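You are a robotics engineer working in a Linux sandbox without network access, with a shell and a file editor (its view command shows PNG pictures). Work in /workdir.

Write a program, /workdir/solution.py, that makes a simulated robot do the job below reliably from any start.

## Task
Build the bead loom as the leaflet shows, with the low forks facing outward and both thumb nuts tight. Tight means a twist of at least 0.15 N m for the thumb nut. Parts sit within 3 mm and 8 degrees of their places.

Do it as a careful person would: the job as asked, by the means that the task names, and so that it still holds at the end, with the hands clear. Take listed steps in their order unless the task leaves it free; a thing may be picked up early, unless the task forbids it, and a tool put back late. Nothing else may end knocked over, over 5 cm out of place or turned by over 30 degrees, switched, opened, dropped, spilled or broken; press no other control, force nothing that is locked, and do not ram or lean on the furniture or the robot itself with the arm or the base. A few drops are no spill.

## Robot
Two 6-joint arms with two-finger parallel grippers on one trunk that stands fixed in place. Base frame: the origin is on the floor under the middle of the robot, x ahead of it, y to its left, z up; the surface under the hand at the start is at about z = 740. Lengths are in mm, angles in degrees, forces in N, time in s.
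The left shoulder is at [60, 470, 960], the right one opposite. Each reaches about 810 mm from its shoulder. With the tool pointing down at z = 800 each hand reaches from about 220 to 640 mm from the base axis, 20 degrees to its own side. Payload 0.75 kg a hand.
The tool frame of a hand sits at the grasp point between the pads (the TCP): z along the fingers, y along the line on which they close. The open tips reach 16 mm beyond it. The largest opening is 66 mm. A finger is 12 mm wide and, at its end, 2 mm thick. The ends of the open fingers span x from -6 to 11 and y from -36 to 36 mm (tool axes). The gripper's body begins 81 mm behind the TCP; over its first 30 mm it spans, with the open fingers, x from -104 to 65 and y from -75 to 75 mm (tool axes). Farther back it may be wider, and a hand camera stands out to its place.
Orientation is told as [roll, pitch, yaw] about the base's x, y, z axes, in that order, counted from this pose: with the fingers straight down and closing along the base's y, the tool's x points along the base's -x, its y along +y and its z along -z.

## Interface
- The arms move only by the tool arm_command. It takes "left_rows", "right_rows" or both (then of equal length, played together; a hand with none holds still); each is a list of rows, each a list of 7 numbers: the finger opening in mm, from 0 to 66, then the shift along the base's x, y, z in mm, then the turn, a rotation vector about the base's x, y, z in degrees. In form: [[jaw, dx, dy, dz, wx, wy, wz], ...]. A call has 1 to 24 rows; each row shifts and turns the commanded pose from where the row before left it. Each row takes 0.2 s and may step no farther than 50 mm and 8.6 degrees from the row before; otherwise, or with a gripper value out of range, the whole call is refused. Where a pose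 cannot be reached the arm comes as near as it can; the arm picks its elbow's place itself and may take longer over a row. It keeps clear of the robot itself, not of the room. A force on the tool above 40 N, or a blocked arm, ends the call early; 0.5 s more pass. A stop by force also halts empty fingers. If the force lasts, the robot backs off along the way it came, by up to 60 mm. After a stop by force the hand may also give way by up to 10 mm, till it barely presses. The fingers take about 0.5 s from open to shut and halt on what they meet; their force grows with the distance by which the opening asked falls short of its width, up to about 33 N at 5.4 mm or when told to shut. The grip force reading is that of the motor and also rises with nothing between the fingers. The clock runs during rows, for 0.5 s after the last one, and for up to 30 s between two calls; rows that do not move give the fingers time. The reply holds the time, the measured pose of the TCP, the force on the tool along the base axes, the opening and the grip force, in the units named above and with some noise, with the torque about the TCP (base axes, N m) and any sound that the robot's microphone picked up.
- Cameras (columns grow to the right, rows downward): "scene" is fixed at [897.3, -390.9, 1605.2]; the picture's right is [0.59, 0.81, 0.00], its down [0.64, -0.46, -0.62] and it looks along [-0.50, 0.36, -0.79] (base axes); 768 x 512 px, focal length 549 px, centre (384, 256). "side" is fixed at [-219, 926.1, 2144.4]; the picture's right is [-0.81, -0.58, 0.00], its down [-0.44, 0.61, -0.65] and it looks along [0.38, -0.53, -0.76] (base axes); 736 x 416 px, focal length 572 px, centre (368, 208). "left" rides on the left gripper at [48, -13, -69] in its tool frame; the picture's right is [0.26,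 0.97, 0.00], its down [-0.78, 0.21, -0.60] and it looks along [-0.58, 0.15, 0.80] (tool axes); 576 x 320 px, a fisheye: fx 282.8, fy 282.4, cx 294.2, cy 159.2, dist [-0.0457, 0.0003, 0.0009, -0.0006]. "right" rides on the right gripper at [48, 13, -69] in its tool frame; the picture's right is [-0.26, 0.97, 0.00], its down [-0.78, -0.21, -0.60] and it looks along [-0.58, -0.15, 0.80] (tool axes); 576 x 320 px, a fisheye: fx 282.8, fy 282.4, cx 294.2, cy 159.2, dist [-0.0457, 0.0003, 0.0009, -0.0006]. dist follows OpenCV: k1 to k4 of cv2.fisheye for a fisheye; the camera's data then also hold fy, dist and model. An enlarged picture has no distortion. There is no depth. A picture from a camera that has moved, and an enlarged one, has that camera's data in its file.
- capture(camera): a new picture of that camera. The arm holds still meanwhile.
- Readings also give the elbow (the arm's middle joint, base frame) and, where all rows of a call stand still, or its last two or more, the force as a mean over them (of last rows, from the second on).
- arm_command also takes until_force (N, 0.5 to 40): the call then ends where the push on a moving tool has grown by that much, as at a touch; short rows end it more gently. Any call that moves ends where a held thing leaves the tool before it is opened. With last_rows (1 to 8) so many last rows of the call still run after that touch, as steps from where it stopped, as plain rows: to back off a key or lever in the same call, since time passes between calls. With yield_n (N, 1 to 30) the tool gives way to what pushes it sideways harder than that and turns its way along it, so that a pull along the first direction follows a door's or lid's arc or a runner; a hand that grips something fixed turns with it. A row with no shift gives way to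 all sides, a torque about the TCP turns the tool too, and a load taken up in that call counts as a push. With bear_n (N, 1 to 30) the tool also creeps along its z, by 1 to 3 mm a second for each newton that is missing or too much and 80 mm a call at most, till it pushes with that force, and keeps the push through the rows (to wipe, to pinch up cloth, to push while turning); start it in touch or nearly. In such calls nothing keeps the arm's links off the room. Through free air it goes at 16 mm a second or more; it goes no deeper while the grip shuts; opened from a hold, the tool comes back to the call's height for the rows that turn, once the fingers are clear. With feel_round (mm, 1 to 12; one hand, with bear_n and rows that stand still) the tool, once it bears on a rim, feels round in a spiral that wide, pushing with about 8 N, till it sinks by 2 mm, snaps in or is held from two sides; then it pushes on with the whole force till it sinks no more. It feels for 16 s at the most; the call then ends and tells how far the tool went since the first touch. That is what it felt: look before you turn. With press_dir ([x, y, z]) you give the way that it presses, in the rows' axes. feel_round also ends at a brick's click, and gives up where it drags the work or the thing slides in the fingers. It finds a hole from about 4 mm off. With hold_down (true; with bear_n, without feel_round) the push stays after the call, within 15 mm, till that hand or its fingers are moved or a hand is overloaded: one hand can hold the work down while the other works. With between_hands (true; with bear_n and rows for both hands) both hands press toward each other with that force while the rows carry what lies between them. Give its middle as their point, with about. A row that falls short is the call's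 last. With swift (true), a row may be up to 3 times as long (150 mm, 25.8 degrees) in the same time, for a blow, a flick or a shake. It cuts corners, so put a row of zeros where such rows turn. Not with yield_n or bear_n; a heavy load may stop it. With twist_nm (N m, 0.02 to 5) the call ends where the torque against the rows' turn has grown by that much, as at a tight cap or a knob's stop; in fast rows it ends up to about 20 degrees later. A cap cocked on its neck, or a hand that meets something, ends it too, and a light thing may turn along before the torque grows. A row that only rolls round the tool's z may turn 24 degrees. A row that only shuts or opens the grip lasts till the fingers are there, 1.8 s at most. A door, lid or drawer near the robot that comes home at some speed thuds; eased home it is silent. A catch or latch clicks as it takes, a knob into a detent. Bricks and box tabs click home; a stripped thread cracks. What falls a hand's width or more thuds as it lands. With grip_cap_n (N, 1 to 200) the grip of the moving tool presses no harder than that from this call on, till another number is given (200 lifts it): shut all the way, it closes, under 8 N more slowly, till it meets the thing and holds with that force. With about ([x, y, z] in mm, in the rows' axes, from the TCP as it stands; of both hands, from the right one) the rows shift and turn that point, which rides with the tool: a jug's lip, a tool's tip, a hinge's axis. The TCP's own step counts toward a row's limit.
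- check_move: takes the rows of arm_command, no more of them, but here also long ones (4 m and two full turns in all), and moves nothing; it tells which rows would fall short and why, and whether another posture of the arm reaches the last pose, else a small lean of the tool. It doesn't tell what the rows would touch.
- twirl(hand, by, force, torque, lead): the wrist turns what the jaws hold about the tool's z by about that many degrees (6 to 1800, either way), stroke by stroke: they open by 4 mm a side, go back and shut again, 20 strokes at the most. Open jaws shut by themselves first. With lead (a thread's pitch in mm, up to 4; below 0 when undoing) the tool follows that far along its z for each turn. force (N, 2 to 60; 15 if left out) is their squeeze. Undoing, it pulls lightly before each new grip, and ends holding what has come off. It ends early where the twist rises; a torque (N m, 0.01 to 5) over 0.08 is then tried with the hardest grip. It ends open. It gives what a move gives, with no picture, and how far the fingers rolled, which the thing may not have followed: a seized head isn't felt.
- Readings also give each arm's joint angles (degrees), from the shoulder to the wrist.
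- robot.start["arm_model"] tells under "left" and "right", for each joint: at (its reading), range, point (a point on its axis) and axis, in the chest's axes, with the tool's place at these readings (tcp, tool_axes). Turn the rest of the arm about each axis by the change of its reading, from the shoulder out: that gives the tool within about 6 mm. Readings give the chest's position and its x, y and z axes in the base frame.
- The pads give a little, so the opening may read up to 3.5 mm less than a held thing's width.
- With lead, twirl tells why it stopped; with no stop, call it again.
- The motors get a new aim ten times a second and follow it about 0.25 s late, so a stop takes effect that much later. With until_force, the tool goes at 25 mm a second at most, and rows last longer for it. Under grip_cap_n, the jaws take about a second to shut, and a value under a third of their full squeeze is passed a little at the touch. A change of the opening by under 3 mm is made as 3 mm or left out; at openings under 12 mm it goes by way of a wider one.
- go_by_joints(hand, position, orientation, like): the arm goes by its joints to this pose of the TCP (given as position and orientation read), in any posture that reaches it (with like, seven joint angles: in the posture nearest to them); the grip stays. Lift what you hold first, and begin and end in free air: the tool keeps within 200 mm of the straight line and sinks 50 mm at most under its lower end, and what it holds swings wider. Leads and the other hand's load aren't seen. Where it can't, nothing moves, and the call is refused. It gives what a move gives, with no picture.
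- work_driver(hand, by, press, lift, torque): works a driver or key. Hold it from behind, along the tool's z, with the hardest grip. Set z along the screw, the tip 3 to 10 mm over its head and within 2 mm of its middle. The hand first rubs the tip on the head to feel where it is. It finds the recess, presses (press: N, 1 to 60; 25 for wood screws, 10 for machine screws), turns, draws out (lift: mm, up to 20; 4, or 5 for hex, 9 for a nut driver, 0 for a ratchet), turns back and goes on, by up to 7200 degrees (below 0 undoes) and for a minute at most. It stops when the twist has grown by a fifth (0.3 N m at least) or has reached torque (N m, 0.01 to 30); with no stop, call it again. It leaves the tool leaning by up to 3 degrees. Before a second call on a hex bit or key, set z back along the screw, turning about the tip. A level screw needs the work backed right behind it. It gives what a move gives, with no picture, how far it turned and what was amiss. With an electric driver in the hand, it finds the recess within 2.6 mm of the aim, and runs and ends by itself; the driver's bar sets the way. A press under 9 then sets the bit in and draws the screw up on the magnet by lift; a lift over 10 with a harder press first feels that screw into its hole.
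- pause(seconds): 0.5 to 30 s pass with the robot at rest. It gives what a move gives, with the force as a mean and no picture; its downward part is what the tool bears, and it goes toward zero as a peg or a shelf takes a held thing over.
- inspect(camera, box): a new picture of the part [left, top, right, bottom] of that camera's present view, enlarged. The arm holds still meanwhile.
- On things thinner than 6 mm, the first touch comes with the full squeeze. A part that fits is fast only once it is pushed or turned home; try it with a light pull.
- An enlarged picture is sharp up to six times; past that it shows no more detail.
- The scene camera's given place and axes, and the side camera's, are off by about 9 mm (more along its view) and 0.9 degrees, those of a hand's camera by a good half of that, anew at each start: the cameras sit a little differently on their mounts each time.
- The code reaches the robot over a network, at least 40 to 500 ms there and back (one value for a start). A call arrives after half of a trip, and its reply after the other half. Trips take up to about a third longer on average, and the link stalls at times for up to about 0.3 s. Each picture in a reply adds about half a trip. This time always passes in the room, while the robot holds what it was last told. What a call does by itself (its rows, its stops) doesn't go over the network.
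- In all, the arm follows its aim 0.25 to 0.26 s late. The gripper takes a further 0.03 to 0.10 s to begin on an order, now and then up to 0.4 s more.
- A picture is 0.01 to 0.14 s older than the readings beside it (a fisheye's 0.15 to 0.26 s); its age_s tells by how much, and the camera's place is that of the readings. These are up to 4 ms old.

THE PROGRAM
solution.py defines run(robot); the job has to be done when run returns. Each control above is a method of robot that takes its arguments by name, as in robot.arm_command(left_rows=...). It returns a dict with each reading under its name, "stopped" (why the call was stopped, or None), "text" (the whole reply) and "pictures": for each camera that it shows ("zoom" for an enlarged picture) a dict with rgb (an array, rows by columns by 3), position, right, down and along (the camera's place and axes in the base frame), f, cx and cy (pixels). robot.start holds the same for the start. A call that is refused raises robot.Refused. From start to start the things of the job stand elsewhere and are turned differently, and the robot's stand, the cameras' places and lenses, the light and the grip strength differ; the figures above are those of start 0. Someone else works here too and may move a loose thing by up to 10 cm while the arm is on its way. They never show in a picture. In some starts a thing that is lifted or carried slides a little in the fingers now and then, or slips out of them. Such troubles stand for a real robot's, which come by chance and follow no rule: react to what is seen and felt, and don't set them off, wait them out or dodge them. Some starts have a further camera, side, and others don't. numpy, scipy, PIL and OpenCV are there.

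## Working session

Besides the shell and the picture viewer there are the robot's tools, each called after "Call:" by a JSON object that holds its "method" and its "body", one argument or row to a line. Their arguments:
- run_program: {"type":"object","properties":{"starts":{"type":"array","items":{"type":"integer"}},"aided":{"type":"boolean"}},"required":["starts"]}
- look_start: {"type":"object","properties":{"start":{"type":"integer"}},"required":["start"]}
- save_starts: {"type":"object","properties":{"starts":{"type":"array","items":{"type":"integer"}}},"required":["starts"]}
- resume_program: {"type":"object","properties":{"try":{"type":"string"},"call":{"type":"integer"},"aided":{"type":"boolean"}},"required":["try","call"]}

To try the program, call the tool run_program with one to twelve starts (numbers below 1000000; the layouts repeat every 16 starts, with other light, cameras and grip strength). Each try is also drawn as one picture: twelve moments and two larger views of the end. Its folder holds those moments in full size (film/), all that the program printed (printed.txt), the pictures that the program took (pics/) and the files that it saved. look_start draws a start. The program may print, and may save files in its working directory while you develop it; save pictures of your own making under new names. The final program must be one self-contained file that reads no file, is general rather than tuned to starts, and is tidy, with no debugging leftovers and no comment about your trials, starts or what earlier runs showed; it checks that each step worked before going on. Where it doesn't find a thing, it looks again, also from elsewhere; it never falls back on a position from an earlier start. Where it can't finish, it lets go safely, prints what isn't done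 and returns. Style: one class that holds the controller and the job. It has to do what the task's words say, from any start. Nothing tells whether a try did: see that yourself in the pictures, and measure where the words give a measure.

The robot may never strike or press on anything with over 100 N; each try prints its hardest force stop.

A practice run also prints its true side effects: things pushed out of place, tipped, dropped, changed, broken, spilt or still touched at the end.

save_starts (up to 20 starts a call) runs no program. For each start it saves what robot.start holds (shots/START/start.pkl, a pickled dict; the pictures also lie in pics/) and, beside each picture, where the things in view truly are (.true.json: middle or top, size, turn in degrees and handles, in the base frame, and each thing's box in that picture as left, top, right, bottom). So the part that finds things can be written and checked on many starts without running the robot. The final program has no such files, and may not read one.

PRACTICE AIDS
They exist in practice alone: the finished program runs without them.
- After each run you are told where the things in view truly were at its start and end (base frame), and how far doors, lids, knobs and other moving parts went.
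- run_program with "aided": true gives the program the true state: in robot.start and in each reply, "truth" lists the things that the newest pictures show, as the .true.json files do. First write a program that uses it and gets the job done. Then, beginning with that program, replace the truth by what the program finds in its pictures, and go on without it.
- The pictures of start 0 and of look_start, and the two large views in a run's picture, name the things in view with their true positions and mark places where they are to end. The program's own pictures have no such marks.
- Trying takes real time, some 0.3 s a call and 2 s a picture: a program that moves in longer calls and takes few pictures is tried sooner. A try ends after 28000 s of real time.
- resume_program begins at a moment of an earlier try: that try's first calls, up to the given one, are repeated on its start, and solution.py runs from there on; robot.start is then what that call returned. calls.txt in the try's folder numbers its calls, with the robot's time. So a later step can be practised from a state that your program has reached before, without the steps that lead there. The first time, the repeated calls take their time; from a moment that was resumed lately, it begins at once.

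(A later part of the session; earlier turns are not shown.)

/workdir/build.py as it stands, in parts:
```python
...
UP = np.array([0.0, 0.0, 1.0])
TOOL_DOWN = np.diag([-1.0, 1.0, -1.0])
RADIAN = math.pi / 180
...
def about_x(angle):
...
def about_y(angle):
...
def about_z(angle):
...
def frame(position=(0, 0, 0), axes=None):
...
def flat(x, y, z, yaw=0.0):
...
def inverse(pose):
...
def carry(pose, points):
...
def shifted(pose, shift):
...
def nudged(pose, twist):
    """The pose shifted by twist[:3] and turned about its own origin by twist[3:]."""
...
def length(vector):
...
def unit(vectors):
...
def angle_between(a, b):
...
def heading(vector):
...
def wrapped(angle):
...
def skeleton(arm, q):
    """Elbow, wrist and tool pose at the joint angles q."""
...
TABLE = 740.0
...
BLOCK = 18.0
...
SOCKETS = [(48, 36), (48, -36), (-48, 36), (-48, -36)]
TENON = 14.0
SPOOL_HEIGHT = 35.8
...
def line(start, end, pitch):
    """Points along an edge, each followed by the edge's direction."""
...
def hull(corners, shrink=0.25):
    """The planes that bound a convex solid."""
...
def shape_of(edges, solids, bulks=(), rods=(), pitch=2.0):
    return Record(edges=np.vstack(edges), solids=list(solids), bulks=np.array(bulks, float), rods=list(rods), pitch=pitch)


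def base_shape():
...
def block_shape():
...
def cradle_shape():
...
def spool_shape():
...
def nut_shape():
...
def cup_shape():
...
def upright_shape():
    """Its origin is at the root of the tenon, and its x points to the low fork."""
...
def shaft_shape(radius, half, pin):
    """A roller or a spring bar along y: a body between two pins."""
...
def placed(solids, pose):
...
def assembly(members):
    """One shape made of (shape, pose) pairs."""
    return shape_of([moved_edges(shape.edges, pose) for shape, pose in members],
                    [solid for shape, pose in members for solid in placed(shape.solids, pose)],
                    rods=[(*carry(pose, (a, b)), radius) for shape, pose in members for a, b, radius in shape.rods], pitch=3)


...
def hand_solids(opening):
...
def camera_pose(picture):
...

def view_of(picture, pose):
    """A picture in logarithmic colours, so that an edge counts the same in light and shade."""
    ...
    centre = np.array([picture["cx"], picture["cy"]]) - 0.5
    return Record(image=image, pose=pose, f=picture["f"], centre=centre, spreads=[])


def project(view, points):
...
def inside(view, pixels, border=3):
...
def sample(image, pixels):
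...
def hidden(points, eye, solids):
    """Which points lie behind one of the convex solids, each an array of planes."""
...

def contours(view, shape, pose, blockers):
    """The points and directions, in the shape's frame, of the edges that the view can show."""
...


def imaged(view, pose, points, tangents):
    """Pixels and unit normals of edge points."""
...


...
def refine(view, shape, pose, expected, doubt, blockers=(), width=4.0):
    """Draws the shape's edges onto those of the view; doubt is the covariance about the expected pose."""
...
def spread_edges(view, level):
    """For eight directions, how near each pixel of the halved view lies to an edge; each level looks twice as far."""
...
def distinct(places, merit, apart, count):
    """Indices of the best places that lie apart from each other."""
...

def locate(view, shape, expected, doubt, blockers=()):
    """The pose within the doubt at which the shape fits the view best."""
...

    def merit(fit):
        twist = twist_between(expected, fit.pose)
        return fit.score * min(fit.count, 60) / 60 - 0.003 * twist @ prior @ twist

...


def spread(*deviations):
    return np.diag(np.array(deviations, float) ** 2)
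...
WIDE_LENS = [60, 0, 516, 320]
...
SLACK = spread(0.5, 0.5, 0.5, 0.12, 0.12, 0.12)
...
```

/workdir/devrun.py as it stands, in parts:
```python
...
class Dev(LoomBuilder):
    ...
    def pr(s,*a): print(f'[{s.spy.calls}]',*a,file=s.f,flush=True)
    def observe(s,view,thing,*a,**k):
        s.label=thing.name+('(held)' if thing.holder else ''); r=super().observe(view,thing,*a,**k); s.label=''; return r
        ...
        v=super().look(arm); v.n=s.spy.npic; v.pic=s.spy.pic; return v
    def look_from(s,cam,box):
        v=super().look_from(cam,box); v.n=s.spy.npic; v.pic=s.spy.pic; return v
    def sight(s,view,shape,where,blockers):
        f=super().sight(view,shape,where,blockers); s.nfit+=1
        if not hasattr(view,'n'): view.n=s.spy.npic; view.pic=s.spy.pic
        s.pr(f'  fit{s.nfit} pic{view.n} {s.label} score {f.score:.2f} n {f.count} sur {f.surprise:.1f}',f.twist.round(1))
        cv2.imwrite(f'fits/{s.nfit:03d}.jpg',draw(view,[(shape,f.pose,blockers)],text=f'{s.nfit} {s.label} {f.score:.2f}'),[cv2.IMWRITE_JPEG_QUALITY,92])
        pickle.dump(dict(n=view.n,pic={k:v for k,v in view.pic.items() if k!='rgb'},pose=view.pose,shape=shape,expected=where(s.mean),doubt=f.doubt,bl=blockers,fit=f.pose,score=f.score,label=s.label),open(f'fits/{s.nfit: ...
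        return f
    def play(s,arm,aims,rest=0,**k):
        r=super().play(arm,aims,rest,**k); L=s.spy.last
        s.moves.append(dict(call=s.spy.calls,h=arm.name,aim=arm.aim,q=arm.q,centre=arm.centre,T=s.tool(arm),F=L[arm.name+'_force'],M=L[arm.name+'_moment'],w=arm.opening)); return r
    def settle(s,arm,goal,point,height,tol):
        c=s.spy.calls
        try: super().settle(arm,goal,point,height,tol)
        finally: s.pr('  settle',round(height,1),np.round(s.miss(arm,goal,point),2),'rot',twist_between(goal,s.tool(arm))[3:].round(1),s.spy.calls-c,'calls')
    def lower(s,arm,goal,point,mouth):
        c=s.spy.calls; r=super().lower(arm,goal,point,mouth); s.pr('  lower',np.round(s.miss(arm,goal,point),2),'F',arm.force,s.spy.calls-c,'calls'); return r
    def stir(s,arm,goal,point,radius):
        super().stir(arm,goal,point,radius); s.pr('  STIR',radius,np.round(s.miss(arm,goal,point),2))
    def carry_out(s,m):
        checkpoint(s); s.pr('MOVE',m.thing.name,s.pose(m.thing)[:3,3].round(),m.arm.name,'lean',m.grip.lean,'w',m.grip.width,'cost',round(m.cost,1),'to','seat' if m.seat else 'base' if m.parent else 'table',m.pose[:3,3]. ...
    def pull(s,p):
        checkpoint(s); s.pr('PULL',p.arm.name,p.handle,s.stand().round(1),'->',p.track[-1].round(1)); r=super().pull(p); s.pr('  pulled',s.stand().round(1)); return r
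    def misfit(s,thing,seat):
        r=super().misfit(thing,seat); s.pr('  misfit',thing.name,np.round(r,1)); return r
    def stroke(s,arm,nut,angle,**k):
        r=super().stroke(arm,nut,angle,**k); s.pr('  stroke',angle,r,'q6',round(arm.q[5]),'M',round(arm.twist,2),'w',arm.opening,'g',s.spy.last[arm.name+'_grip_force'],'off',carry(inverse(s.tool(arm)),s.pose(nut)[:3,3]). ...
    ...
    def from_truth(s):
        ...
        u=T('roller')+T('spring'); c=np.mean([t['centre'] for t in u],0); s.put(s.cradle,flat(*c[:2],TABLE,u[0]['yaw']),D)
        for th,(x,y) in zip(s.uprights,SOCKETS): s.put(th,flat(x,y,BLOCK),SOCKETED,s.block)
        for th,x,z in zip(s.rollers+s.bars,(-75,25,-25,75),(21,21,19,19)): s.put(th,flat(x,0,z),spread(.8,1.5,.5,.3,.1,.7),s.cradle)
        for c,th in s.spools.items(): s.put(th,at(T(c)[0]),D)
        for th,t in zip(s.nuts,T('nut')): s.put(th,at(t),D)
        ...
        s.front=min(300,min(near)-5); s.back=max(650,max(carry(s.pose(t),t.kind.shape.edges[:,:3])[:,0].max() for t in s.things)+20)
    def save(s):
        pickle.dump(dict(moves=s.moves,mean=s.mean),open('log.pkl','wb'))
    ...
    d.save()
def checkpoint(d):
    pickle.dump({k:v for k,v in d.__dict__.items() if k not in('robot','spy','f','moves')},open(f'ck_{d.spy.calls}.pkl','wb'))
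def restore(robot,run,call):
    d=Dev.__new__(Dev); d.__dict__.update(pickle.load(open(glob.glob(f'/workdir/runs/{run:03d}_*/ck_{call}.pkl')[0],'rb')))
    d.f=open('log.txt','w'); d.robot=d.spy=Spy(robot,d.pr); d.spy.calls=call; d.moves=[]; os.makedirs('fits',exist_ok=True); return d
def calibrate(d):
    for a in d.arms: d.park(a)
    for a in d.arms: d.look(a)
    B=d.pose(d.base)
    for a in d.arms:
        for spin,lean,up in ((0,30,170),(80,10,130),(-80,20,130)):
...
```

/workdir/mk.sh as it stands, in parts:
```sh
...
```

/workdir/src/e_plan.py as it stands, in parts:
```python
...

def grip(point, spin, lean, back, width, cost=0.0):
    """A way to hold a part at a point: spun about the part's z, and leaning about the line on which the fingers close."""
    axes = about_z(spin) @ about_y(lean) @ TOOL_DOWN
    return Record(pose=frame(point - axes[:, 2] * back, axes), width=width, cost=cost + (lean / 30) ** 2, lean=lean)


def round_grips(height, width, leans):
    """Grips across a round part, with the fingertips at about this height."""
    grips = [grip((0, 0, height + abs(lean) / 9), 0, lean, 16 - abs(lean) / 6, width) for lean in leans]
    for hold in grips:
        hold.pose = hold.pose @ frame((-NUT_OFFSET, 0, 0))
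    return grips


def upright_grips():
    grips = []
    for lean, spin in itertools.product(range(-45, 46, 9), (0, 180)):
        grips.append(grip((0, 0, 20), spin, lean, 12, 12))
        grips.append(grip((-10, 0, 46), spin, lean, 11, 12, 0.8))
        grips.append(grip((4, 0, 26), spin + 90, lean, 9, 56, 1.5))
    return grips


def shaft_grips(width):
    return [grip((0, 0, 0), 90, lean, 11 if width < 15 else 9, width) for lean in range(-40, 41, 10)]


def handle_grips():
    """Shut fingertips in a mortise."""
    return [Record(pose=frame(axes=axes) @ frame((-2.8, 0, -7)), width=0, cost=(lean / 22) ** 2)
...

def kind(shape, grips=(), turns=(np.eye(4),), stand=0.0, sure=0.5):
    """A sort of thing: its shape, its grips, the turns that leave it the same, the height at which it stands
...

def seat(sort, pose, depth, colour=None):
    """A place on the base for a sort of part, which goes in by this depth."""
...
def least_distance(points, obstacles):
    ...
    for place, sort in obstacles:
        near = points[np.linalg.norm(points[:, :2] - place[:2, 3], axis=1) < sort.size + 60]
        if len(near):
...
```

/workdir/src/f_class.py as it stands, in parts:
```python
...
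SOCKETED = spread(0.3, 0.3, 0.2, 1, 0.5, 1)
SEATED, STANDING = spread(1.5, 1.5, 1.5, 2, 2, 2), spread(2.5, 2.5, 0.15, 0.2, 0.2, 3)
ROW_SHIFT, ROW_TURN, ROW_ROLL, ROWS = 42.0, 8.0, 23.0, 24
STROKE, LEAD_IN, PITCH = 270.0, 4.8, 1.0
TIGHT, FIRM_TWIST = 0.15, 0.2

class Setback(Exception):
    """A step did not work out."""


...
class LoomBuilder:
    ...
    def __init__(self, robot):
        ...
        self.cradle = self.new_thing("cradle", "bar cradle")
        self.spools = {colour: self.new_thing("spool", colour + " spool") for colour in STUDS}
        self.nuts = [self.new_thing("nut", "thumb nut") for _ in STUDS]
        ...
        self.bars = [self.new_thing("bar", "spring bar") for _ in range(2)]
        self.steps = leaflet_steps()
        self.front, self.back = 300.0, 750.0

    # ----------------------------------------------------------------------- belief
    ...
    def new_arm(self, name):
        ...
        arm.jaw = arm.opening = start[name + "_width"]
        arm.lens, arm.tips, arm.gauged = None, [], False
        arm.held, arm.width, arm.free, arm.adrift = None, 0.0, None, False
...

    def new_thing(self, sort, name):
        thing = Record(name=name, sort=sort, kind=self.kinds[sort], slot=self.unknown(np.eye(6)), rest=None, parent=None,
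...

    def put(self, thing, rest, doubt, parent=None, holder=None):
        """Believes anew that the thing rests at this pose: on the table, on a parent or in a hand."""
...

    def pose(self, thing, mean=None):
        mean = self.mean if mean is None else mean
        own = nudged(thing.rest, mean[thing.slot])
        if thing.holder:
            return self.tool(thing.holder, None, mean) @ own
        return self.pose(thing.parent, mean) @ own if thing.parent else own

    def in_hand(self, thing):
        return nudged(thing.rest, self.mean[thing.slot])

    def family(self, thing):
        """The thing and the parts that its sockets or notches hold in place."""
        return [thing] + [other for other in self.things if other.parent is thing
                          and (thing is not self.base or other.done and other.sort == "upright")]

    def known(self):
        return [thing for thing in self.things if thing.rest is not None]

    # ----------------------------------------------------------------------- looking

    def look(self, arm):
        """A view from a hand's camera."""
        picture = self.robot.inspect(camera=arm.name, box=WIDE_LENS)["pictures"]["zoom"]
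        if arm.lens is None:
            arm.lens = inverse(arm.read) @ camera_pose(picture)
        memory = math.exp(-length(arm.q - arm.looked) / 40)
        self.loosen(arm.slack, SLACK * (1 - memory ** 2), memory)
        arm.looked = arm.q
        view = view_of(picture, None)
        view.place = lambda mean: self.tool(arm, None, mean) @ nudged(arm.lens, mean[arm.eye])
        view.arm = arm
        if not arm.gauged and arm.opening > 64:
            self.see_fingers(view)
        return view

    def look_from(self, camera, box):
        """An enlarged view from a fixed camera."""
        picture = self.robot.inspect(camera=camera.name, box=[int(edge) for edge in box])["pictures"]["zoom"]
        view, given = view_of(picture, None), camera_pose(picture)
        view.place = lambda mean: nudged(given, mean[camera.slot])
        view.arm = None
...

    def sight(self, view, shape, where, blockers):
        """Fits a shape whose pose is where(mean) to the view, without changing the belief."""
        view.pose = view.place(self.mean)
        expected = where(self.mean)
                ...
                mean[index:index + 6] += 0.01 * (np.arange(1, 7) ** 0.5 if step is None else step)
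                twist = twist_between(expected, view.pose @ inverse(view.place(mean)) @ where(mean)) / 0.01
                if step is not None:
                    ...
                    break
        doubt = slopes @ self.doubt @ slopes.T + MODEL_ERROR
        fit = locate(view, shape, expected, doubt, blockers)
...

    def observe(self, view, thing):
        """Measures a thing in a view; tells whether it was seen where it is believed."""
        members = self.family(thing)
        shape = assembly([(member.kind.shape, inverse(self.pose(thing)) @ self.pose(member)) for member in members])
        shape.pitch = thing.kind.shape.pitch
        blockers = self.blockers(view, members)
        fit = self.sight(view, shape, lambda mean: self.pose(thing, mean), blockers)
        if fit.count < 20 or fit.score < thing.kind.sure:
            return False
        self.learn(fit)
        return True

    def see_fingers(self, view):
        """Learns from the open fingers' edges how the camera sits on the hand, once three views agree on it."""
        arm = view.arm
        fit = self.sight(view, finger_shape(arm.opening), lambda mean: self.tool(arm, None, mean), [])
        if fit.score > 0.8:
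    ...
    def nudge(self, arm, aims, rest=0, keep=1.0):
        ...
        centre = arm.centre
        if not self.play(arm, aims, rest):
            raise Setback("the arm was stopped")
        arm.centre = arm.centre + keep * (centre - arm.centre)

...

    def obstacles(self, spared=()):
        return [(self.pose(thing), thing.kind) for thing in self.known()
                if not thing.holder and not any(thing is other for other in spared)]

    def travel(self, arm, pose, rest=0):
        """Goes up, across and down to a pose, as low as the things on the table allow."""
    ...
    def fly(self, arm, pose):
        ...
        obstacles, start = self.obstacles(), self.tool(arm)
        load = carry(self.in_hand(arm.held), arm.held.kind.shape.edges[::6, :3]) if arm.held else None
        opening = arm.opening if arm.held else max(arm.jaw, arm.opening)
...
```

View /workdir/v/a.jpg

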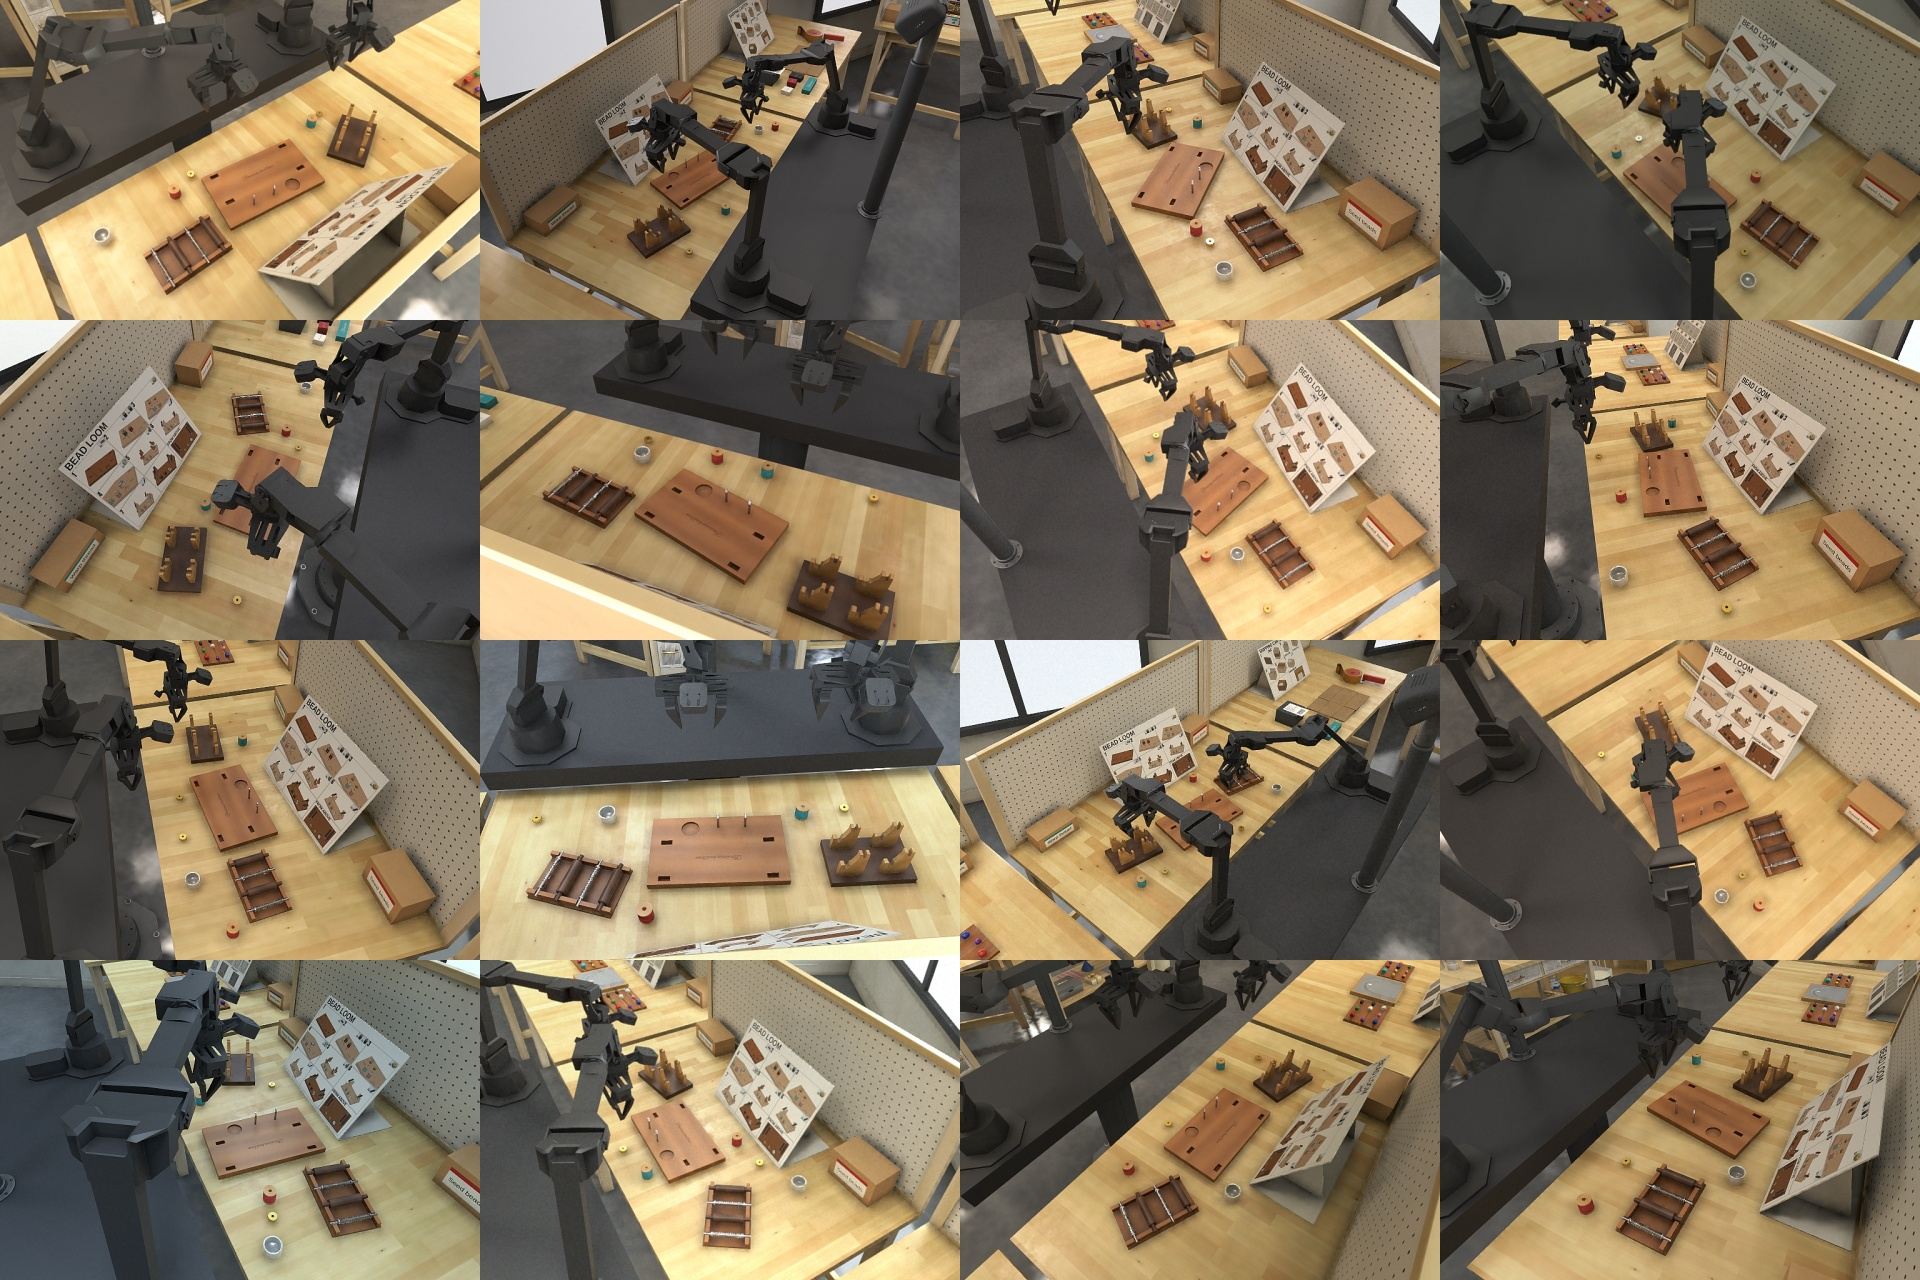

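```bash
cd /workdir && cat > ed.py <<'E'
def sub(f,a,b):
    f='/workdir/'+f; s=open(f).read(); assert s.count(a)==1,(f,a[:60],s.count(a)); open(f,'w').write(s.replace(a,b))
def between(f,a,z,b):
    """replace from the start of a up to (not including) z"""
    f='/workdir/'+f; s=open(f).read(); assert s.count(a)==1,(f,a,s.count(a)); i=s.index(a); j=len(s) if z is None else s.index(z,i+1); open(f,'w').write(s[:i]+b+s[j:])
B,C,D,E,F,G,H,I,J=['src/'+n+'.py' for n in('b_geom','c_shapes','d_sight','e_plan','f_class','g_choose','h_skills','i_find','j_job')]
E
cp -r src src_v1 && python3 - <<'X'
from ed import *
# ---- shapes
sub(C,'''    return Record(edges=np.vstack(edges), solids=list(solids), bulks=np.array(bulks, float), rods=list(rods), pitch=pitch)
''','''    edges = np.vstack(edges)
    middle = (edges[:, :3].min(0) + edges[:, :3].max(0)) / 2
    return Record(edges=edges, solids=list(solids), bulks=np.array(bulks, float), rods=list(rods), pitch=pitch,
                  middle=middle, radius=np.linalg.norm(edges[:, :3] - middle, axis=1).max(), outlines={})
''')
sub(C,'''    """One shape made of (shape, pose) pairs."""
''','''    """One shape made of (shape, pose) pairs."""
''')
sub(C,'''                    rods=[(*carry(pose, (a, b)), radius) for shape, pose in members for a, b, radius in shape.rods], pitch=3)''',
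'''                    rods=[(*carry(pose, (a, b)), radius) for shape, pose in members for a, b, radius in shape.rods],
                    pitch=members[0][0].pitch)''')
# ---- sight
sub(D,'''def view_of(picture, pose):''','''def view_of(picture):''')
sub(D,'''Record(image=image, pose=pose, f=''','''Record(image=image, pose=camera_pose(picture), f=''')
between(D,'def contours(','def imaged(','''def edges_toward(shape, eye):
    """The shape's edges together with the outlines that its round faces show to an eye."""
    pieces = [shape.edges]
    for start, end, radius in shape.rods:
        axis = unit(end - start)
        across = eye - start - axis * ((eye - start) @ axis)
        part = min(radius / max(length(across), 1e-6), 1)
        for side in (-1, 1):
            offset = radius * (part * unit(across) + side * math.sqrt(1 - part ** 2) * np.cross(axis, unit(across)))
            pieces.append(line(start + offset, end + offset, shape.pitch))
    return np.vstack(pieces)


def contours(view, shape, pose, blockers):
    """The points and directions, in the shape's frame, of the edges that the view can show."""
    eye = carry(inverse(pose), view.pose[:3, 3])
    edges = edges_toward(shape, eye)
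    edges = edges[inside(view, project(view, carry(pose, edges[:, :3])))]
    edges = edges[~hidden(edges[:, :3], eye, shape.solids + placed(blockers, inverse(pose)))]
    edges = edges[np.unique(project(view, carry(pose, edges[:, :3])) // 3 @ (1, 1000), return_index=True)[1]]
    return edges[:, :3], edges[:, 3:]


''')
sub(D,'''def spread(*deviations):''','''def outline(shape, way):
    """An even sample of the edges that the shape shows to an eye in this direction."""
    if way not in shape.outlines:
        eye = shape.middle + unit(way) * (200 + 2 * shape.radius)
        edges = edges_toward(shape, eye)
        edges = edges[~hidden(edges[:, :3], eye, shape.solids)]
        edges = edges[np.unique(np.cross(edges[:, :3], unit(way)) // 1.5, axis=0, return_index=True)[1]]
        count = 60 if shape.radius < 70 else 160
        shape.outlines[way] = edges[np.linspace(0, len(edges) - 1, count).round().astype(int)]
    return shape.outlines[way]


def sweep(view, shape, stances, places, step):
    """How well the shape's edges meet those of the view, at each of some neighbouring places in each stance."""
    centre, eye, axes = places.mean(0), view.pose[:3, 3], stances[:, :3, :3]
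    ways = np.rint(5 * unit(eye - centre) @ axes).astype(int)
    edges = np.array([outline(shape, tuple(way)) for way in ways.tolist()])
    points = edges[..., :3] @ axes.swapaxes(1, 2) + stances[:, None, :3, 3]
    along = project(view, centre + points + edges[..., 3:] @ axes.swapaxes(1, 2)) - project(view, centre + points)
    layers = np.rint(np.arctan2(-along[..., 0], along[..., 1]) * 8 / math.pi).astype(np.int32) % 8
    nearness = spread_edges(view, int(np.clip(round(math.log2(step * view.f / length(eye - centre) / 4)), 0, 3)))
    nearness = np.pad(nearness - 0.5 * nearness.mean(0), ((0, 0), (1, 1), (1, 1)), constant_values=0.15)
    _, rows, columns = nearness.shape
    x, y, z = np.moveaxis(points @ view.pose[:3, :3], -1, 0).astype(np.float32)
    merits = []
    for dx, dy, dz in ((places - eye) @ view.pose[:3, :3]).tolist():
        scale = float(view.f / 2) / np.maximum(z + dz, 1)
        column = np.clip((x + dx) * scale + float(view.centre[0] / 2 + 1.5), 0, columns - 1).astype(np.int32)
        row = np.clip((y + dy) * scale + float(view.centre[1] / 2 + 1.5), 0, rows - 1).astype(np.int32)
        merits.append(nearness.take((layers * rows + row) * columns + column).mean(1))
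    return np.array(merits)


def proposals(view, shape, stances, places, step, count):
    """The likeliest poses of the shape, in one of the stances at one of the places."""
    tile = max(0.3 * length(places.mean(0) - view.pose[:3, 3]), shape.radius)
    tiles = places[:, :2] // tile @ (1, 1000)
    merits = np.zeros((len(places), len(stances)))
    for number in np.unique(tiles):
        merits[tiles == number] = sweep(view, shape, stances, places[tiles == number], step)
    best = np.argsort(-merits, axis=None)[:60 * count]
    poses = [shifted(stances[index % len(stances)], places[index // len(stances)]) for index in best]
    marks = np.array([carry(pose, shape.middle + np.eye(3) * shape.radius).ravel() for pose in poses])
    return [poses[index] for index in distinct(marks, merits.flat[best], 4 * step, count)]


def thread_colour(view, pose):
    """The colour of the thread on a spool at this pose."""
    facing = unit(carry(inverse(pose), view.pose[:3, 3]) * (1, 1, 0))
    points = carry(pose, [about_z(angle) @ facing * 16 + UP * height for angle in (-30, 0, 30) for height in (10, 16, 22)])
    red, green, _ = np.median(sample(view.image, project(view, points)), 0)
    return "teal" if green - red > 0.1 else "red" if red - green > 0.4 else None


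def spread(*deviations):''')
# ---- kinds
between(E,'def grip(','def shaft_grips(','''def grip(point, spin, lean, back, width, cost=0.0):
    """A way to hold a part at a point: spun about the part's z, and leaning about the line on which the fingers close."""
    axes = about_z(spin) @ about_y(lean) @ TOOL_DOWN
    return Record(pose=frame(point - axes[:, 2] * back, axes), width=width, cost=cost + min(lean ** 2 / 900, 4), lean=lean)


def round_grips(low, top, width):
    """Grips across a round part from all sides; from above, the fingertips come down to the low height."""
    grips = []
    for lean in range(-171, 181, 9):
        slant = min(abs(lean), 180 - abs(lean))
        height = low + min(slant, 45) / 45 * (top / 2 + 1.5 - low)
        grips.append(grip((0, 0, height if abs(lean) <= 90 else top - height), 0, lean, 16 - min(slant, 45) / 6, width))
        grips[-1].pose = grips[-1].pose @ frame((-NUT_OFFSET, 0, 0))
    return grips


def upright_grips():
    grips = []
    for lean, spin in itertools.product(range(-135, 136, 9), (0, 180)):
        if abs(lean) <= 45:
            grips += [grip((-10, 0, 46), spin, lean, 11, 12, 0.8), grip((4, 0, 26), spin + 90, lean, 9, 56, 1.5)]
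        if abs(lean) >= 36:
            grips.append(grip((4, 0, 24), spin + 90, lean, 14, 56, 2.5))
        grips.append(grip((0, 0, 20), spin, lean, 12, 12))
    return grips


''')
sub(E,'''    return [grip((0, 0, 0), 90, lean, 11 if width < 15 else 9, width) for lean in range(-40, 41, 10)]''',
'''    return [grip((0, 0, 0), 90, lean, back, width, cost) for lean in range(-40, 41, 10)
            for back, cost in (((11, 0), (13.5, 1.5)) if width < 15 else ((9, 0),))]''')
between(E,'def kind(','def seat(','''def kind(shape, rests, grips=(), axis=None, turns=(np.eye(4),), sure=0.5):
    """A sort of thing: its shape, the poses in which it rests on a flat top (the right way up first), its grips, the
    axis about which it is round, the turns that leave it the same, and the least score of a true sighting."""
    corners = abs(shape.bulks[:, :3]) + shape.bulks[:, 3:6]
    size = (np.linalg.norm(corners[:, :2], axis=1) + shape.bulks[:, 6]).max()
    rests = [frame(np.r_[-(axes @ shape.middle)[:2] * (tilt != 0), height], axes)
             for roll, tilt, height in rests for axes in [about_y(tilt) @ about_z(roll)]]
    return Record(shape=shape, rests=rests, grips=sorted(grips, key=lambda hold: hold.cost), axis=axis, turns=turns,
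                  sure=sure, size=size)


def kinds():
    spins = [flat(0, 0, 0, angle) for angle in range(0, 360, 15)]
    rolls = [frame(axes=about_y(angle) @ about_z(end)) for angle in range(0, 360, 9) for end in (0, 180)]
    level = (0, 0, 0)
    return {
        "base": kind(base_shape(), [level]),
        "block": kind(block_shape(), [level]),
        "cradle": kind(cradle_shape(), [level], sure=0.4),
        "spool": kind(spool_shape(), [level, (0, 90, 16.7)], round_grips(12, SPOOL_HEIGHT, 33), 2, spins, 0.4),
        "nut": kind(nut_shape(), [level, (0, 90, 11.6), (0, 180, 13)], round_grips(3, 13, 24), 2, spins, 0.4),
        "cup": kind(cup_shape(), [level, (0, 90, 21), (0, 180, 28)], round_grips(12, 28, 42), 2, spins, 0.4),
        "upright": kind(upright_shape(), [(0, 0, TENON), (90, 90, 6), (-90, 90, 6), (180, 90, 24), (0, 90, 32)],
                        upright_grips(), sure=0.45),
        "roller": kind(shaft_shape(10.8, 42.5, 5), [(0, 0, 10.8)], shaft_grips(22), 1, rolls, 0.35),
        "bar": kind(shaft_shape(6, 42, 2.5), [(0, 0, 6)], shaft_grips(12), 1, rolls, 0.3),
    }


def yaws(sort, rest, step):
    """The turns about the vertical that tell a resting thing apart."""
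    if sort.axis is not None and abs(rest[2, sort.axis]) > 0.99:
        return [0.0]
    return np.arange(0, 180 if sort.axis == 1 else 360, step)


def tumbles(sort):
    """Poses over the origin in which a part that has fallen may lean on other things."""
    heights = (np.arange(180) + 0.5) / 90 - 1
    stances = []
    for number, height in enumerate(heights):
        for spin in range(0, 360, 15) if sort.axis is None else [0]:
            axes = about_z(137.508 * number) @ about_y(math.acos(height) / RADIAN) @ about_z(spin)
            axes = axes @ about_x(90) if sort.axis == 1 else axes
            stances.append(frame(np.r_[-(axes @ sort.shape.middle)[:2], -(sort.shape.edges[:, :3] @ axes[2]).min()], axes))
    return stances


''')
X
grep -n "kind.stand\|\.stand\b" src/*.py | grep -v "start.stand\|self.stand\|option.stand\|here.stand"
```

```text
src/g_choose.py:74:                place = spot @ flat(0, 0, thing.kind.stand, yaw)
```

```bash
cd /workdir && python3 - <<'X'
from ed import *
sub(F,'''    """A step did not work out."""
''','''    """A step did not work out, and left it in doubt where these things are."""

    def __init__(self, reason, *things):
        super().__init__(reason)
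        self.things = things
''')
sub(F,'''SEATED, STANDING = spread(1.5, 1.5, 1.5, 2, 2, 2), spread(2.5, 2.5, 0.15, 0.2, 0.2, 3)
''','''NOTCHED = spread(0.8, 1.5, 0.5, 0.3, 0.1, 0.7)
SEATED, STANDING = spread(0.7, 0.7, 0.7, 1, 1, 1), spread(2.5, 2.5, 0.15, 0.2, 0.2, 3)
''')
sub(F,'''        self.steps = leaflet_steps()
        self.front, self.back = 300.0, 750.0
''','''        for upright, socket in zip(self.uprights, SOCKETS):
            self.put(upright, flat(*socket, BLOCK), SOCKETED, self.block)
        for shaft, (x, z) in zip(self.rollers + self.bars, NOTCHES):
            self.put(shaft, flat(x, 0, z), NOTCHED, self.cradle)
        self.steps = leaflet_steps()
        self.front, self.back, self.far_views = None, 650.0, []
''')
sub(C,'''TENON = 14.0''','''NOTCHES = [(-75, 21), (25, 21), (-25, 19), (75, 19)]
TENON = 14.0''')
sub(F,'''self.new_thing("spool", colour + " spool") for''','''self.new_thing("spool", colour + " spool", colour) for''')
between(F,'    def new_thing(','    def put(','''    def new_thing(self, sort, name, colour=None):
        thing = Record(name=name, sort=sort, colour=colour, kind=self.kinds[sort], slot=self.unknown(np.eye(6)), rest=None,
                       last=None, parent=None, holder=None, done=False, twist=0.0)
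        self.things.append(thing)
        return thing

''')
sub(F,'arm.lens, arm.tips, arm.gauged = None, [], False','arm.lens, arm.tips, arm.gauged, arm.calibrated = None, [], False, False')
between(F,'    def pose(self, thing','    def sight(','''    def pose(self, thing, mean=None):
        own = self.own_pose(thing, mean)
        if thing.holder:
            return self.tool(thing.holder, None, mean) @ own
        return self.pose(thing.parent, mean) @ own if thing.parent else own

    def own_pose(self, thing, mean=None):
        """The pose of a thing in the frame of the hand that holds it or of the parent that bears it."""
        return nudged(thing.rest, (self.mean if mean is None else mean)[thing.slot])

    def family(self, thing):
        """The parts that the thing's sockets or notches hold in place, and the shape that they make with it."""
        parts = [other for other in self.things if other.parent is thing and other.rest is not None
                 and (thing is not self.base or other.done and other.sort == "upright")]
        if not parts:
            return parts, thing.kind.shape
        return parts, assembly([(thing.kind.shape, np.eye(4))] + [(part.kind.shape, self.own_pose(part)) for part in parts])

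    def known(self, spared=()):
        return [thing for thing in self.things if thing.rest is not None and not any(thing is other for other in spared)
                and (not thing.parent or thing.parent.rest is not None)]

    # ----------------------------------------------------------------------- looking

    def look(self, arm):
        """A view from a hand's camera."""
        view = view_of(self.robot.inspect(camera=arm.name, box=WIDE_LENS)["pictures"]["zoom"])
        if arm.lens is None:
            arm.lens = inverse(arm.read) @ view.pose
        memory = math.exp(-length(arm.q - arm.looked) / 40)
        self.loosen(arm.slack, SLACK * (1 - memory ** 2), memory)
        arm.looked = arm.q
        view.arm, view.q, view.limbs = arm, arm.q, self.limbs(arm)
        if not arm.gauged and arm.opening > 64:
            self.see_fingers(view)
        return view

    def look_from(self, camera, corners):
        """An enlarged view from a fixed camera that takes in these points, or None if it sees none of them."""
        whole = view_of(camera.picture)
        pixels = project(whole, corners).clip(0, whole.image.shape[1::-1]).astype(int)
        if np.ptp(pixels, axis=0).min() < 30:
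            return None
        view = view_of(self.robot.inspect(camera=camera.name, box=np.r_[pixels.min(0), pixels.max(0)].tolist())["pictures"]["zoom"])
        view.arm, view.camera, view.given, view.limbs = None, camera, view.pose, self.limbs(None)
        return view

    def viewpoint(self, view, mean):
        if view.arm:
            return self.tool(view.arm, view.q, mean) @ nudged(view.arm.lens, mean[view.arm.eye])
        return nudged(view.given, mean[view.camera.slot])

    def limbs(self, looking):
        """The solids of both hands, and of the arms but the one that looks."""
        solids, corners = [], np.array(list(itertools.product((-32, 32), repeat=3)))
        for arm in self.arms:
            solids += placed(hand_solids(round(arm.opening)), self.tool(arm))
            if arm is not looking:
                elbow, wrist, _ = skeleton(arm, arm.q)
                solids += [hull(np.vstack([corners + a, corners + b])) for a, b in ((arm.shoulder, elbow), (elbow, wrist))]
        return solids

    def blockers(self, view, spared):
        """The solids that may hide something from the view: the arms and all things but the spared ones."""
        return view.limbs + [solid for thing in self.known(spared) for solid in placed(thing.kind.shape.solids, self.pose(thing))]

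''')
sub(F,'def sight(self, view, shape, where, blockers):','def sight(self, view, shape, where, blockers, leeway=MODEL_ERROR):')
sub(F,'view.pose = view.place(self.mean)','view.pose = self.viewpoint(view, self.mean)')
sub(F,'inverse(view.place(mean))','inverse(self.viewpoint(view, mean))')
sub(F,'slopes.T + MODEL_ERROR','slopes.T + leeway')
between(F,'    def observe(','    def see_fingers(','''    def observe(self, view, thing):
        """Measures a thing in a view; tells whether it was seen where it is believed."""
        parts, shape = self.family(thing)
        fit = self.sight(view, shape, lambda mean: self.pose(thing, mean), self.blockers(view, [thing, *parts]))
        if fit.count < 20 or fit.score < thing.kind.sure:
            return False
        self.learn(fit)
        return True

    def expect(self, view, thing):
        """Measures a thing that has to be in the view, after the parent that bears it."""
        unseen = [thing.parent] if thing.parent and not self.observe(view, thing.parent) else []
        if not self.observe(view, thing):
            raise Setback(f"the {thing.name} is not seen where it should be", *unseen, thing)

''')
between(F,'    def obstacles(','    def travel(','''    def obstacles(self, spared=()):
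        return [(self.pose(thing), thing.kind) for thing in self.known(spared) if not thing.holder]

''')
import re
for f in (F,G,H):
    s=open(f).read().replace('self.in_hand(','self.own_pose('); open(f,'w').write(s)
sub(F,'''        if not self.play(arm, aims, rest):
            raise Setback("the arm was stopped")
''','''        whole = self.play(arm, aims, rest)
        if arm.held and not arm.jaw and abs(arm.opening - arm.width) > 4:
            raise Setback(f"the {arm.held.name} has left the fingers", arm.held)
        if not whole:
            raise Setback("the arm was stopped")
''')
sub(E,'np.linalg.norm(points[:, :2] - place[:2, 3], axis=1) < sort.size + 60]','np.linalg.norm(points - carry(place, sort.shape.middle), axis=1) < sort.shape.radius + 40]')

open(I,'w').write('''
    # ----------------------------------------------------------------------- finding things

    def peek(self, point, spin=0, lean=10, arms=None, height=140):
        """A view of a place on the table from the hand that gets there best, with the fingers open."""
        obstacles, options = self.obstacles(), []
        for arm, slant, turn in itertools.product(arms or self.arms, range(-30, 61, 10), (0, 90, -90, 180)):
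            axes = about_z(heading(point - arm.shoulder)) @ about_y(-slant) @ about_z(spin + turn) @ TOOL_DOWN
            pose = frame(np.r_[point[:2], TABLE + 15] + axes[:, 2] / axes[2, 2] * (height - 15), axes)
            cost = strain(arm, pose) + ((slant - lean) / 25) ** 2 + abs(turn) / 45
            if cost < np.inf:
                options.append((cost + max(30 - self.clearance(arm, pose, 66, obstacles), 0) ** 2 / 20, arm, pose))
        if not options:
            return None
        _, arm, pose = min(options, key=lambda option: option[0])
        arm.jaw = 66.0
        self.travel(arm, pose, 1)
        return self.look(arm)

    def overview(self):
        """Enlarged views of the whole table from the fixed cameras, with the arms out of the way."""
        if not self.far_views:
            for arm in self.arms:
                self.park(arm)
            views = [self.look_from(camera, np.array(list(itertools.product((230, 730), (y - 210, y + 210), (TABLE, TABLE + 40)))))
                     for camera in self.cameras for y in (0, 340, -340)]
            self.far_views = [view for view in views if view]
            for view in self.far_views if self.base.rest is not None else []:
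                self.observe(view, self.base)
        return self.far_views

    def ground(self, thing, centre, radius, step):
        """A grid of places round a centre, on the table or on the flat top on which a part would come to lie there."""
        x, y = np.meshgrid(*[np.arange(max(middle - radius, low), min(middle + radius, high), step)
                             for middle, (low, high) in zip(centre, WORK_AREA)])
        places = np.c_[x.ravel(), y.ravel(), np.full(x.size, TABLE)]
        for other in self.known() if thing.kind.grips else []:
            pose = self.pose(other)
            for box in other.kind.shape.bulks if other.sort in ("base", "block", "cradle", "spool") and pose[2, 2] > 0.99 else []:
                over = distances(carry(inverse(pose), places) * (1, 1, 0) + UP * box[2], box[None]) < 0
                places[over, 2] = np.maximum(places[over, 2], pose[2, 3] + box[2] + box[5])
        return places

    def match(self, view, thing, centre, radius, stances=None):
        """The best fits to a view of a lost thing that lies round a centre, the right way up or in one of the stances."""
        shape, blockers = self.family(thing)[1], self.blockers(view, [])
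        step, view.pose = float(np.clip(shape.radius / 9, 4, 12)), self.viewpoint(view, self.mean)
        places, eye = self.ground(thing, centre, radius, step), view.pose[:3, 3]
        places = places[inside(view, project(view, places), 8)]
        if thing.kind.grips:
            twins = [solid for other in self.known() if other.sort == thing.sort
                     for solid in placed(other.kind.shape.solids, self.pose(other))]
            middles = places + UP * 10
            places = places[~(hidden(middles, eye, blockers) | hidden(middles + unit(middles - eye) * 90, eye, twins))]
        if not len(places):
            return []
        turn = 0.9 * step / shape.radius / RADIAN
        leeway = spread(step, step, 0.4, 0.4, 0.4, turn) if stances is None else spread(6, 6, 9, 9, 9, 9)
        if stances is None:
            stances = [flat(0, 0, 0, yaw) @ rest for rest in thing.kind.rests[:1 if thing.last is None else None]
                       for yaw in yaws(thing.kind, rest, turn)]
        poses = proposals(view, shape, np.array(stances), places, step, 10 + min(len(stances) // 10, 50))
        rough = sorted((refine(view, shape, pose, pose, leeway, blockers, 6.0) for pose in poses), key=credit)[-4:]
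        fits = [self.sight(view, shape, lambda mean, pose=fit.pose: pose, blockers, leeway) for fit in rough]
        for fit in fits:
            fit.leeway, fit.middle = leeway, carry(fit.pose, shape.middle)
        return [fit for fit in fits if not thing.colour or thread_colour(view, fit.pose) == thing.colour]

    def hints(self, thing):
        """Places that are worth a close look for a lost thing, each with the radius to search."""
        if thing.last is not None:
            yield carry(thing.last, thing.kind.shape.middle), 130
        fits = [fit for view in self.overview() for fit in self.match(view, thing, (0, 0), 1000) if credit(fit) > thing.kind.sure]
        middles = np.array([fit.middle for fit in fits])
        backing = [sum(credit(other) - thing.kind.sure for other in fits if length(other.middle - fit.middle) < 12) for fit in fits]
        for index in distinct(middles, np.add(backing, [credit(fit) for fit in fits]), 40, 4) if fits else []:
            yield middles[index], 55
        for x, y in itertools.product((340, 580), (0, 200, -200, 400, -400)):
            yield np.array([x, y, TABLE]), 170

    def find(self, thing):
        """Searches for a thing until a close view shows it beyond doubt."""
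        for centre, radius in self.hints(thing):
            view = self.peek(centre, height=140 if thing.kind.grips else 190)
            if view and self.recognise(view, thing, centre, radius):
                return
        raise Setback(f"the {thing.name} is not found")

    def recognise(self, view, thing, centre, radius):
        """Takes the thing into the belief if the view shows it round the centre: at rest, or else leaning on something."""
        for other in self.known():
            if not other.parent and not other.kind.grips and length(self.pose(other)[:3, 3] - centre) < 260:
                self.observe(view, other)
        for stances in [None] + [tumbles(thing.kind)] * bool(thing.kind.grips and thing.last is not None):
            fit = max(self.match(view, thing, centre, radius, stances), key=credit, default=None)
            if fit and credit(fit) > thing.kind.sure + BEYOND_DOUBT:
                aboard = thing.kind.grips and gaps(self.stand(), fit.middle[None])[0] < 0
                parent = self.base if aboard else None
                self.put(thing, inverse(self.pose(parent)) @ fit.pose if parent else fit.pose, fit.leeway, parent)
                if self.observe(view, thing) and (stances is None or self.seen_again(thing, fit.middle)):
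                    return True
                thing.rest = None
        return False

    def seen_again(self, thing, middle):
        view = self.peek(middle, 180, 30)
        return bool(view) and self.observe(view, thing)

    def calibrate(self, arm):
        """Learns the arm's errors by looking at the base from several sides."""
        centre = self.pose(self.base)[:3, 3] + (-20, -60 * arm.side, 0)
        seen = 0
        for spin, lean, height in ((0, 30, 170), (80, 10, 150), (-80, 20, 150), (170, 30, 150), (40, 20, 170), (-40, 30, 170)):
            view = self.peek(centre, spin, lean, [arm], height)
            seen += bool(view) and self.observe(view, self.base)
            arm.calibrated = seen >= 3 and arm.gauged
            if arm.calibrated:
                return
        raise Setback(f"the {arm.name} camera does not show the base and the fingers clearly", self.base)

    def survey(self):
        """Finds whatever is lost, the base first, and with the first survey the free depth of the table."""
        for thing in self.things:
            if thing.rest is None:
                self.find(thing)
            for arm in self.arms:
                if not arm.calibrated:
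                    self.calibrate(arm)
                    for view in self.far_views:
                        self.observe(view, self.base)
        if self.front is None:
            spans = np.concatenate([carry(self.pose(thing), thing.kind.shape.edges[:, :3])[:, 0] for thing in self.things])
            self.front, self.back = min(300.0, spans.min() - 5), max(self.back, spans.max() + 20)
''')
sub(D,'''def locate(view''','''def credit(fit):
    """A fit's score, which counts less where only a few edges are in view."""
    return fit.score * min(fit.count, 60) / 60


def locate(view''')
sub(D,'fit.score * min(fit.count, 60) / 60 - 0.003','credit(fit) - 0.003')
sub(F,'''TIGHT, FIRM''','''WORK_AREA = ((190, 760), (-570, 570))
BEYOND_DOUBT = 0.15
TIGHT, FIRM''')
sub(G,'place = spot @ flat(0, 0, thing.kind.stand, yaw)','place = spot @ flat(0, 0, 0, yaw) @ thing.kind.rests[0]')
X
python3 - <<'X'
import sys; sys.path.insert(0,'/workdir')
from ed import *
R='devrun.py'
between(R,'    def look_from(s','    def play(s','''    def look_from(s,cam,box):
        v=super().look_from(cam,box)
        if v: v.n=s.spy.npic; v.pic=s.spy.pic
        return v
    def match(s,view,thing,centre,radius,stances=None):
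        s.quiet=True; t=time.time(); fits=super().match(view,thing,centre,radius,stances); s.quiet=False; fits=sorted(fits,key=lambda f:-credit(f))
        s.pr(f'  match {thing.name} pic{view.n} {"close" if view.arm else "far"}{"" if stances is None else " tumbled"} {time.time()-t:.0f}s',*[f'{credit(f):.2f}@{f.middle[0]:.0f},{f.middle[1]:.0f},{f.middle[2]-TABLE:.0f}/{heading(f.pose[:2,0]):.0f}/t{angle_between(f.pose[:3,2],UP):.0f}' for f in fits])
        return fits
    def recognise(s,view,thing,centre,radius):
        s.dump(f'rec_{view.n}',view=view,thing=thing,centre=centre,radius=radius); r=super().recognise(view,thing,centre,radius); s.pr('RECOG',thing.name,r,centre.round(),radius); return r
    def dump(s,name,**more):
        d={k:v for k,v in s.__dict__.items() if k not in('robot','spy','f','moves')}; vs=[*s.far_views,*[v for v in more.values() if hasattr(v,'spreads')]]
        keep=[(v.image,v.spreads) for v in vs]
        for v in vs: v.image,v.spreads=None,[]
        for k in s.kinds.values(): k.shape.outlines={}
        pickle.dump((d,more),open(name+'.pkl','wb'))
        for v,(a,b) in zip(vs,keep): v.image,v.spreads=a,b
    def sight(s,view,shape,where,blockers,*a):
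        f=super().sight(view,shape,where,blockers,*a)
        if not hasattr(view,'n'): view.n=s.spy.npic; view.pic=s.spy.pic
        if getattr(s,'quiet',0): return f
        s.nfit+=1
        s.pr(f'  fit{s.nfit} pic{view.n} {s.label} score {f.score:.2f} n {f.count} sur {f.surprise:.1f}',f.twist.round(1))
        cv2.imwrite(f'fits/{s.nfit:03d}.jpg',draw(view,[(shape,f.pose,blockers)],text=f'{s.nfit} {s.label} {f.score:.2f}'),[cv2.IMWRITE_JPEG_QUALITY,92])
        pickle.dump(dict(n=view.n,pic={k:v for k,v in view.pic.items() if k!='rgb'},pose=view.pose,shape=Record(**dict(vars(shape),outlines={})),expected=where(s.mean),doubt=f.doubt,bl=blockers,fit=f.pose,score=f.score,label=s.label),open(f'fits/{s.nfit:03d}.pkl','wb'))
        return f
''')
between(R,'def checkpoint(','def calibrate(','''def checkpoint(d):
    far,d.far_views=d.far_views,[]; d.dump(f'ck_{d.spy.calls}'); d.far_views=far
def load(run,name,robot=None,call=0):
    st,more=pickle.load(open(glob.glob(f'/workdir/runs/{run:03d}_*/{name}.pkl')[0],'rb'))
    d=Dev.__new__(Dev); d.__dict__.update(st); d.kinds=kinds()
    for t in d.things: t.kind=d.kinds[t.sort]
    for v in [*d.far_views,*[v for v in more.values() if hasattr(v,'spreads')]]: v.image=view_of(v.pic).image
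    d.f=open('log.txt','w') if robot else sys.stdout; d.robot=d.spy=Spy(robot or Record(start={},Refused=Exception),d.pr); d.spy.calls=call; d.moves=[]; os.makedirs('fits',exist_ok=True); return d,Record(**more)
def restore(robot,run,call): return load(run,f'ck_{call}',robot,call)[0]
''')
between(R,'def calibrate(',None,'')
sub(R,"""        for th,(x,y) in zip(s.uprights,SOCKETS): s.put(th,flat(x,y,BLOCK),SOCKETED,s.block)
        for th,x,z in zip(s.rollers+s.bars,(-75,25,-25,75),(21,21,19,19)): s.put(th,flat(x,0,z),spread(.8,1.5,.5,.3,.1,.7),s.cradle)
""","")
sub(R,"    def save(s):","""    def compare(s,truth):
        out=[]
        for t in s.things:
            key={'base':'base','block':'block','cradle':'cradle','spool':t.colour,'nut':'nut','cup':'cup','upright':'upright','roller':'roller','bar':'spring'}[t.sort]
            if not any(t is k for k in s.known()): out.append(t.sort+' LOST'); continue
            m=carry(s.pose(t),t.kind.shape.middle); tr=min((x for x in truth if key in x['name']),key=lambda x:length((m-x['centre'])[:2]))
            out.append(f"{t.sort[:3]} {length((m-tr['centre'])[:2]):.0f}"+(f"/{wrapped(heading(s.pose(t)[:2,0])-tr['yaw']):.0f}" if t.sort in('base','upright') else ''))
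        s.pr('COMPARE',' '.join(out))
    def save(s):""")
X
cat > solution.py <<'E'
import sys; sys.path.insert(0,'/workdir')
from devrun import *
from lay import layout
def run(robot):
    d=Dev(robot)
    def job():
        try: d.survey()
        finally: d.compare(layout(int(os.getcwd().split('start')[-1])%16))
    guarded(d,job)
E
cat lay.py; sh mk.sh; python3 -c "import solution"; du -sh runs; df -h . | tail -1
```

```text
import json,glob,numpy as np,pickle
def layout(s):
    th={}
    for f in sorted(glob.glob(f'/workdir/shots/{s}/pics/*.true.json')):
        for t in json.load(open(f))['things']:
            th[(t['name'],tuple(t['centre']))]=t
    return list(th.values())
if __name__=='__main__':
    for s in range(16):
        L=layout(s); st=pickle.load(open(f'shots/{s}/start.pkl','rb'))
        print(s,len(L),list(st['pictures']),np.round(st['pictures']['scene']['position']),' '.join(f"{t['name'].split()[-1] if 'spool' not in t['name'] else t['name'].split()[0]}({t['centre'][0]:.0f},{t['centre'][1]:.0f}"+(f",{t['yaw']:.0f})" if t['size'][0]>100 else ')') for t in L if t['name'] not in('loom upright','warp roller','spring bar')))
884M	runs
/dev/vda        252G  2.6G   79G   4% /
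```

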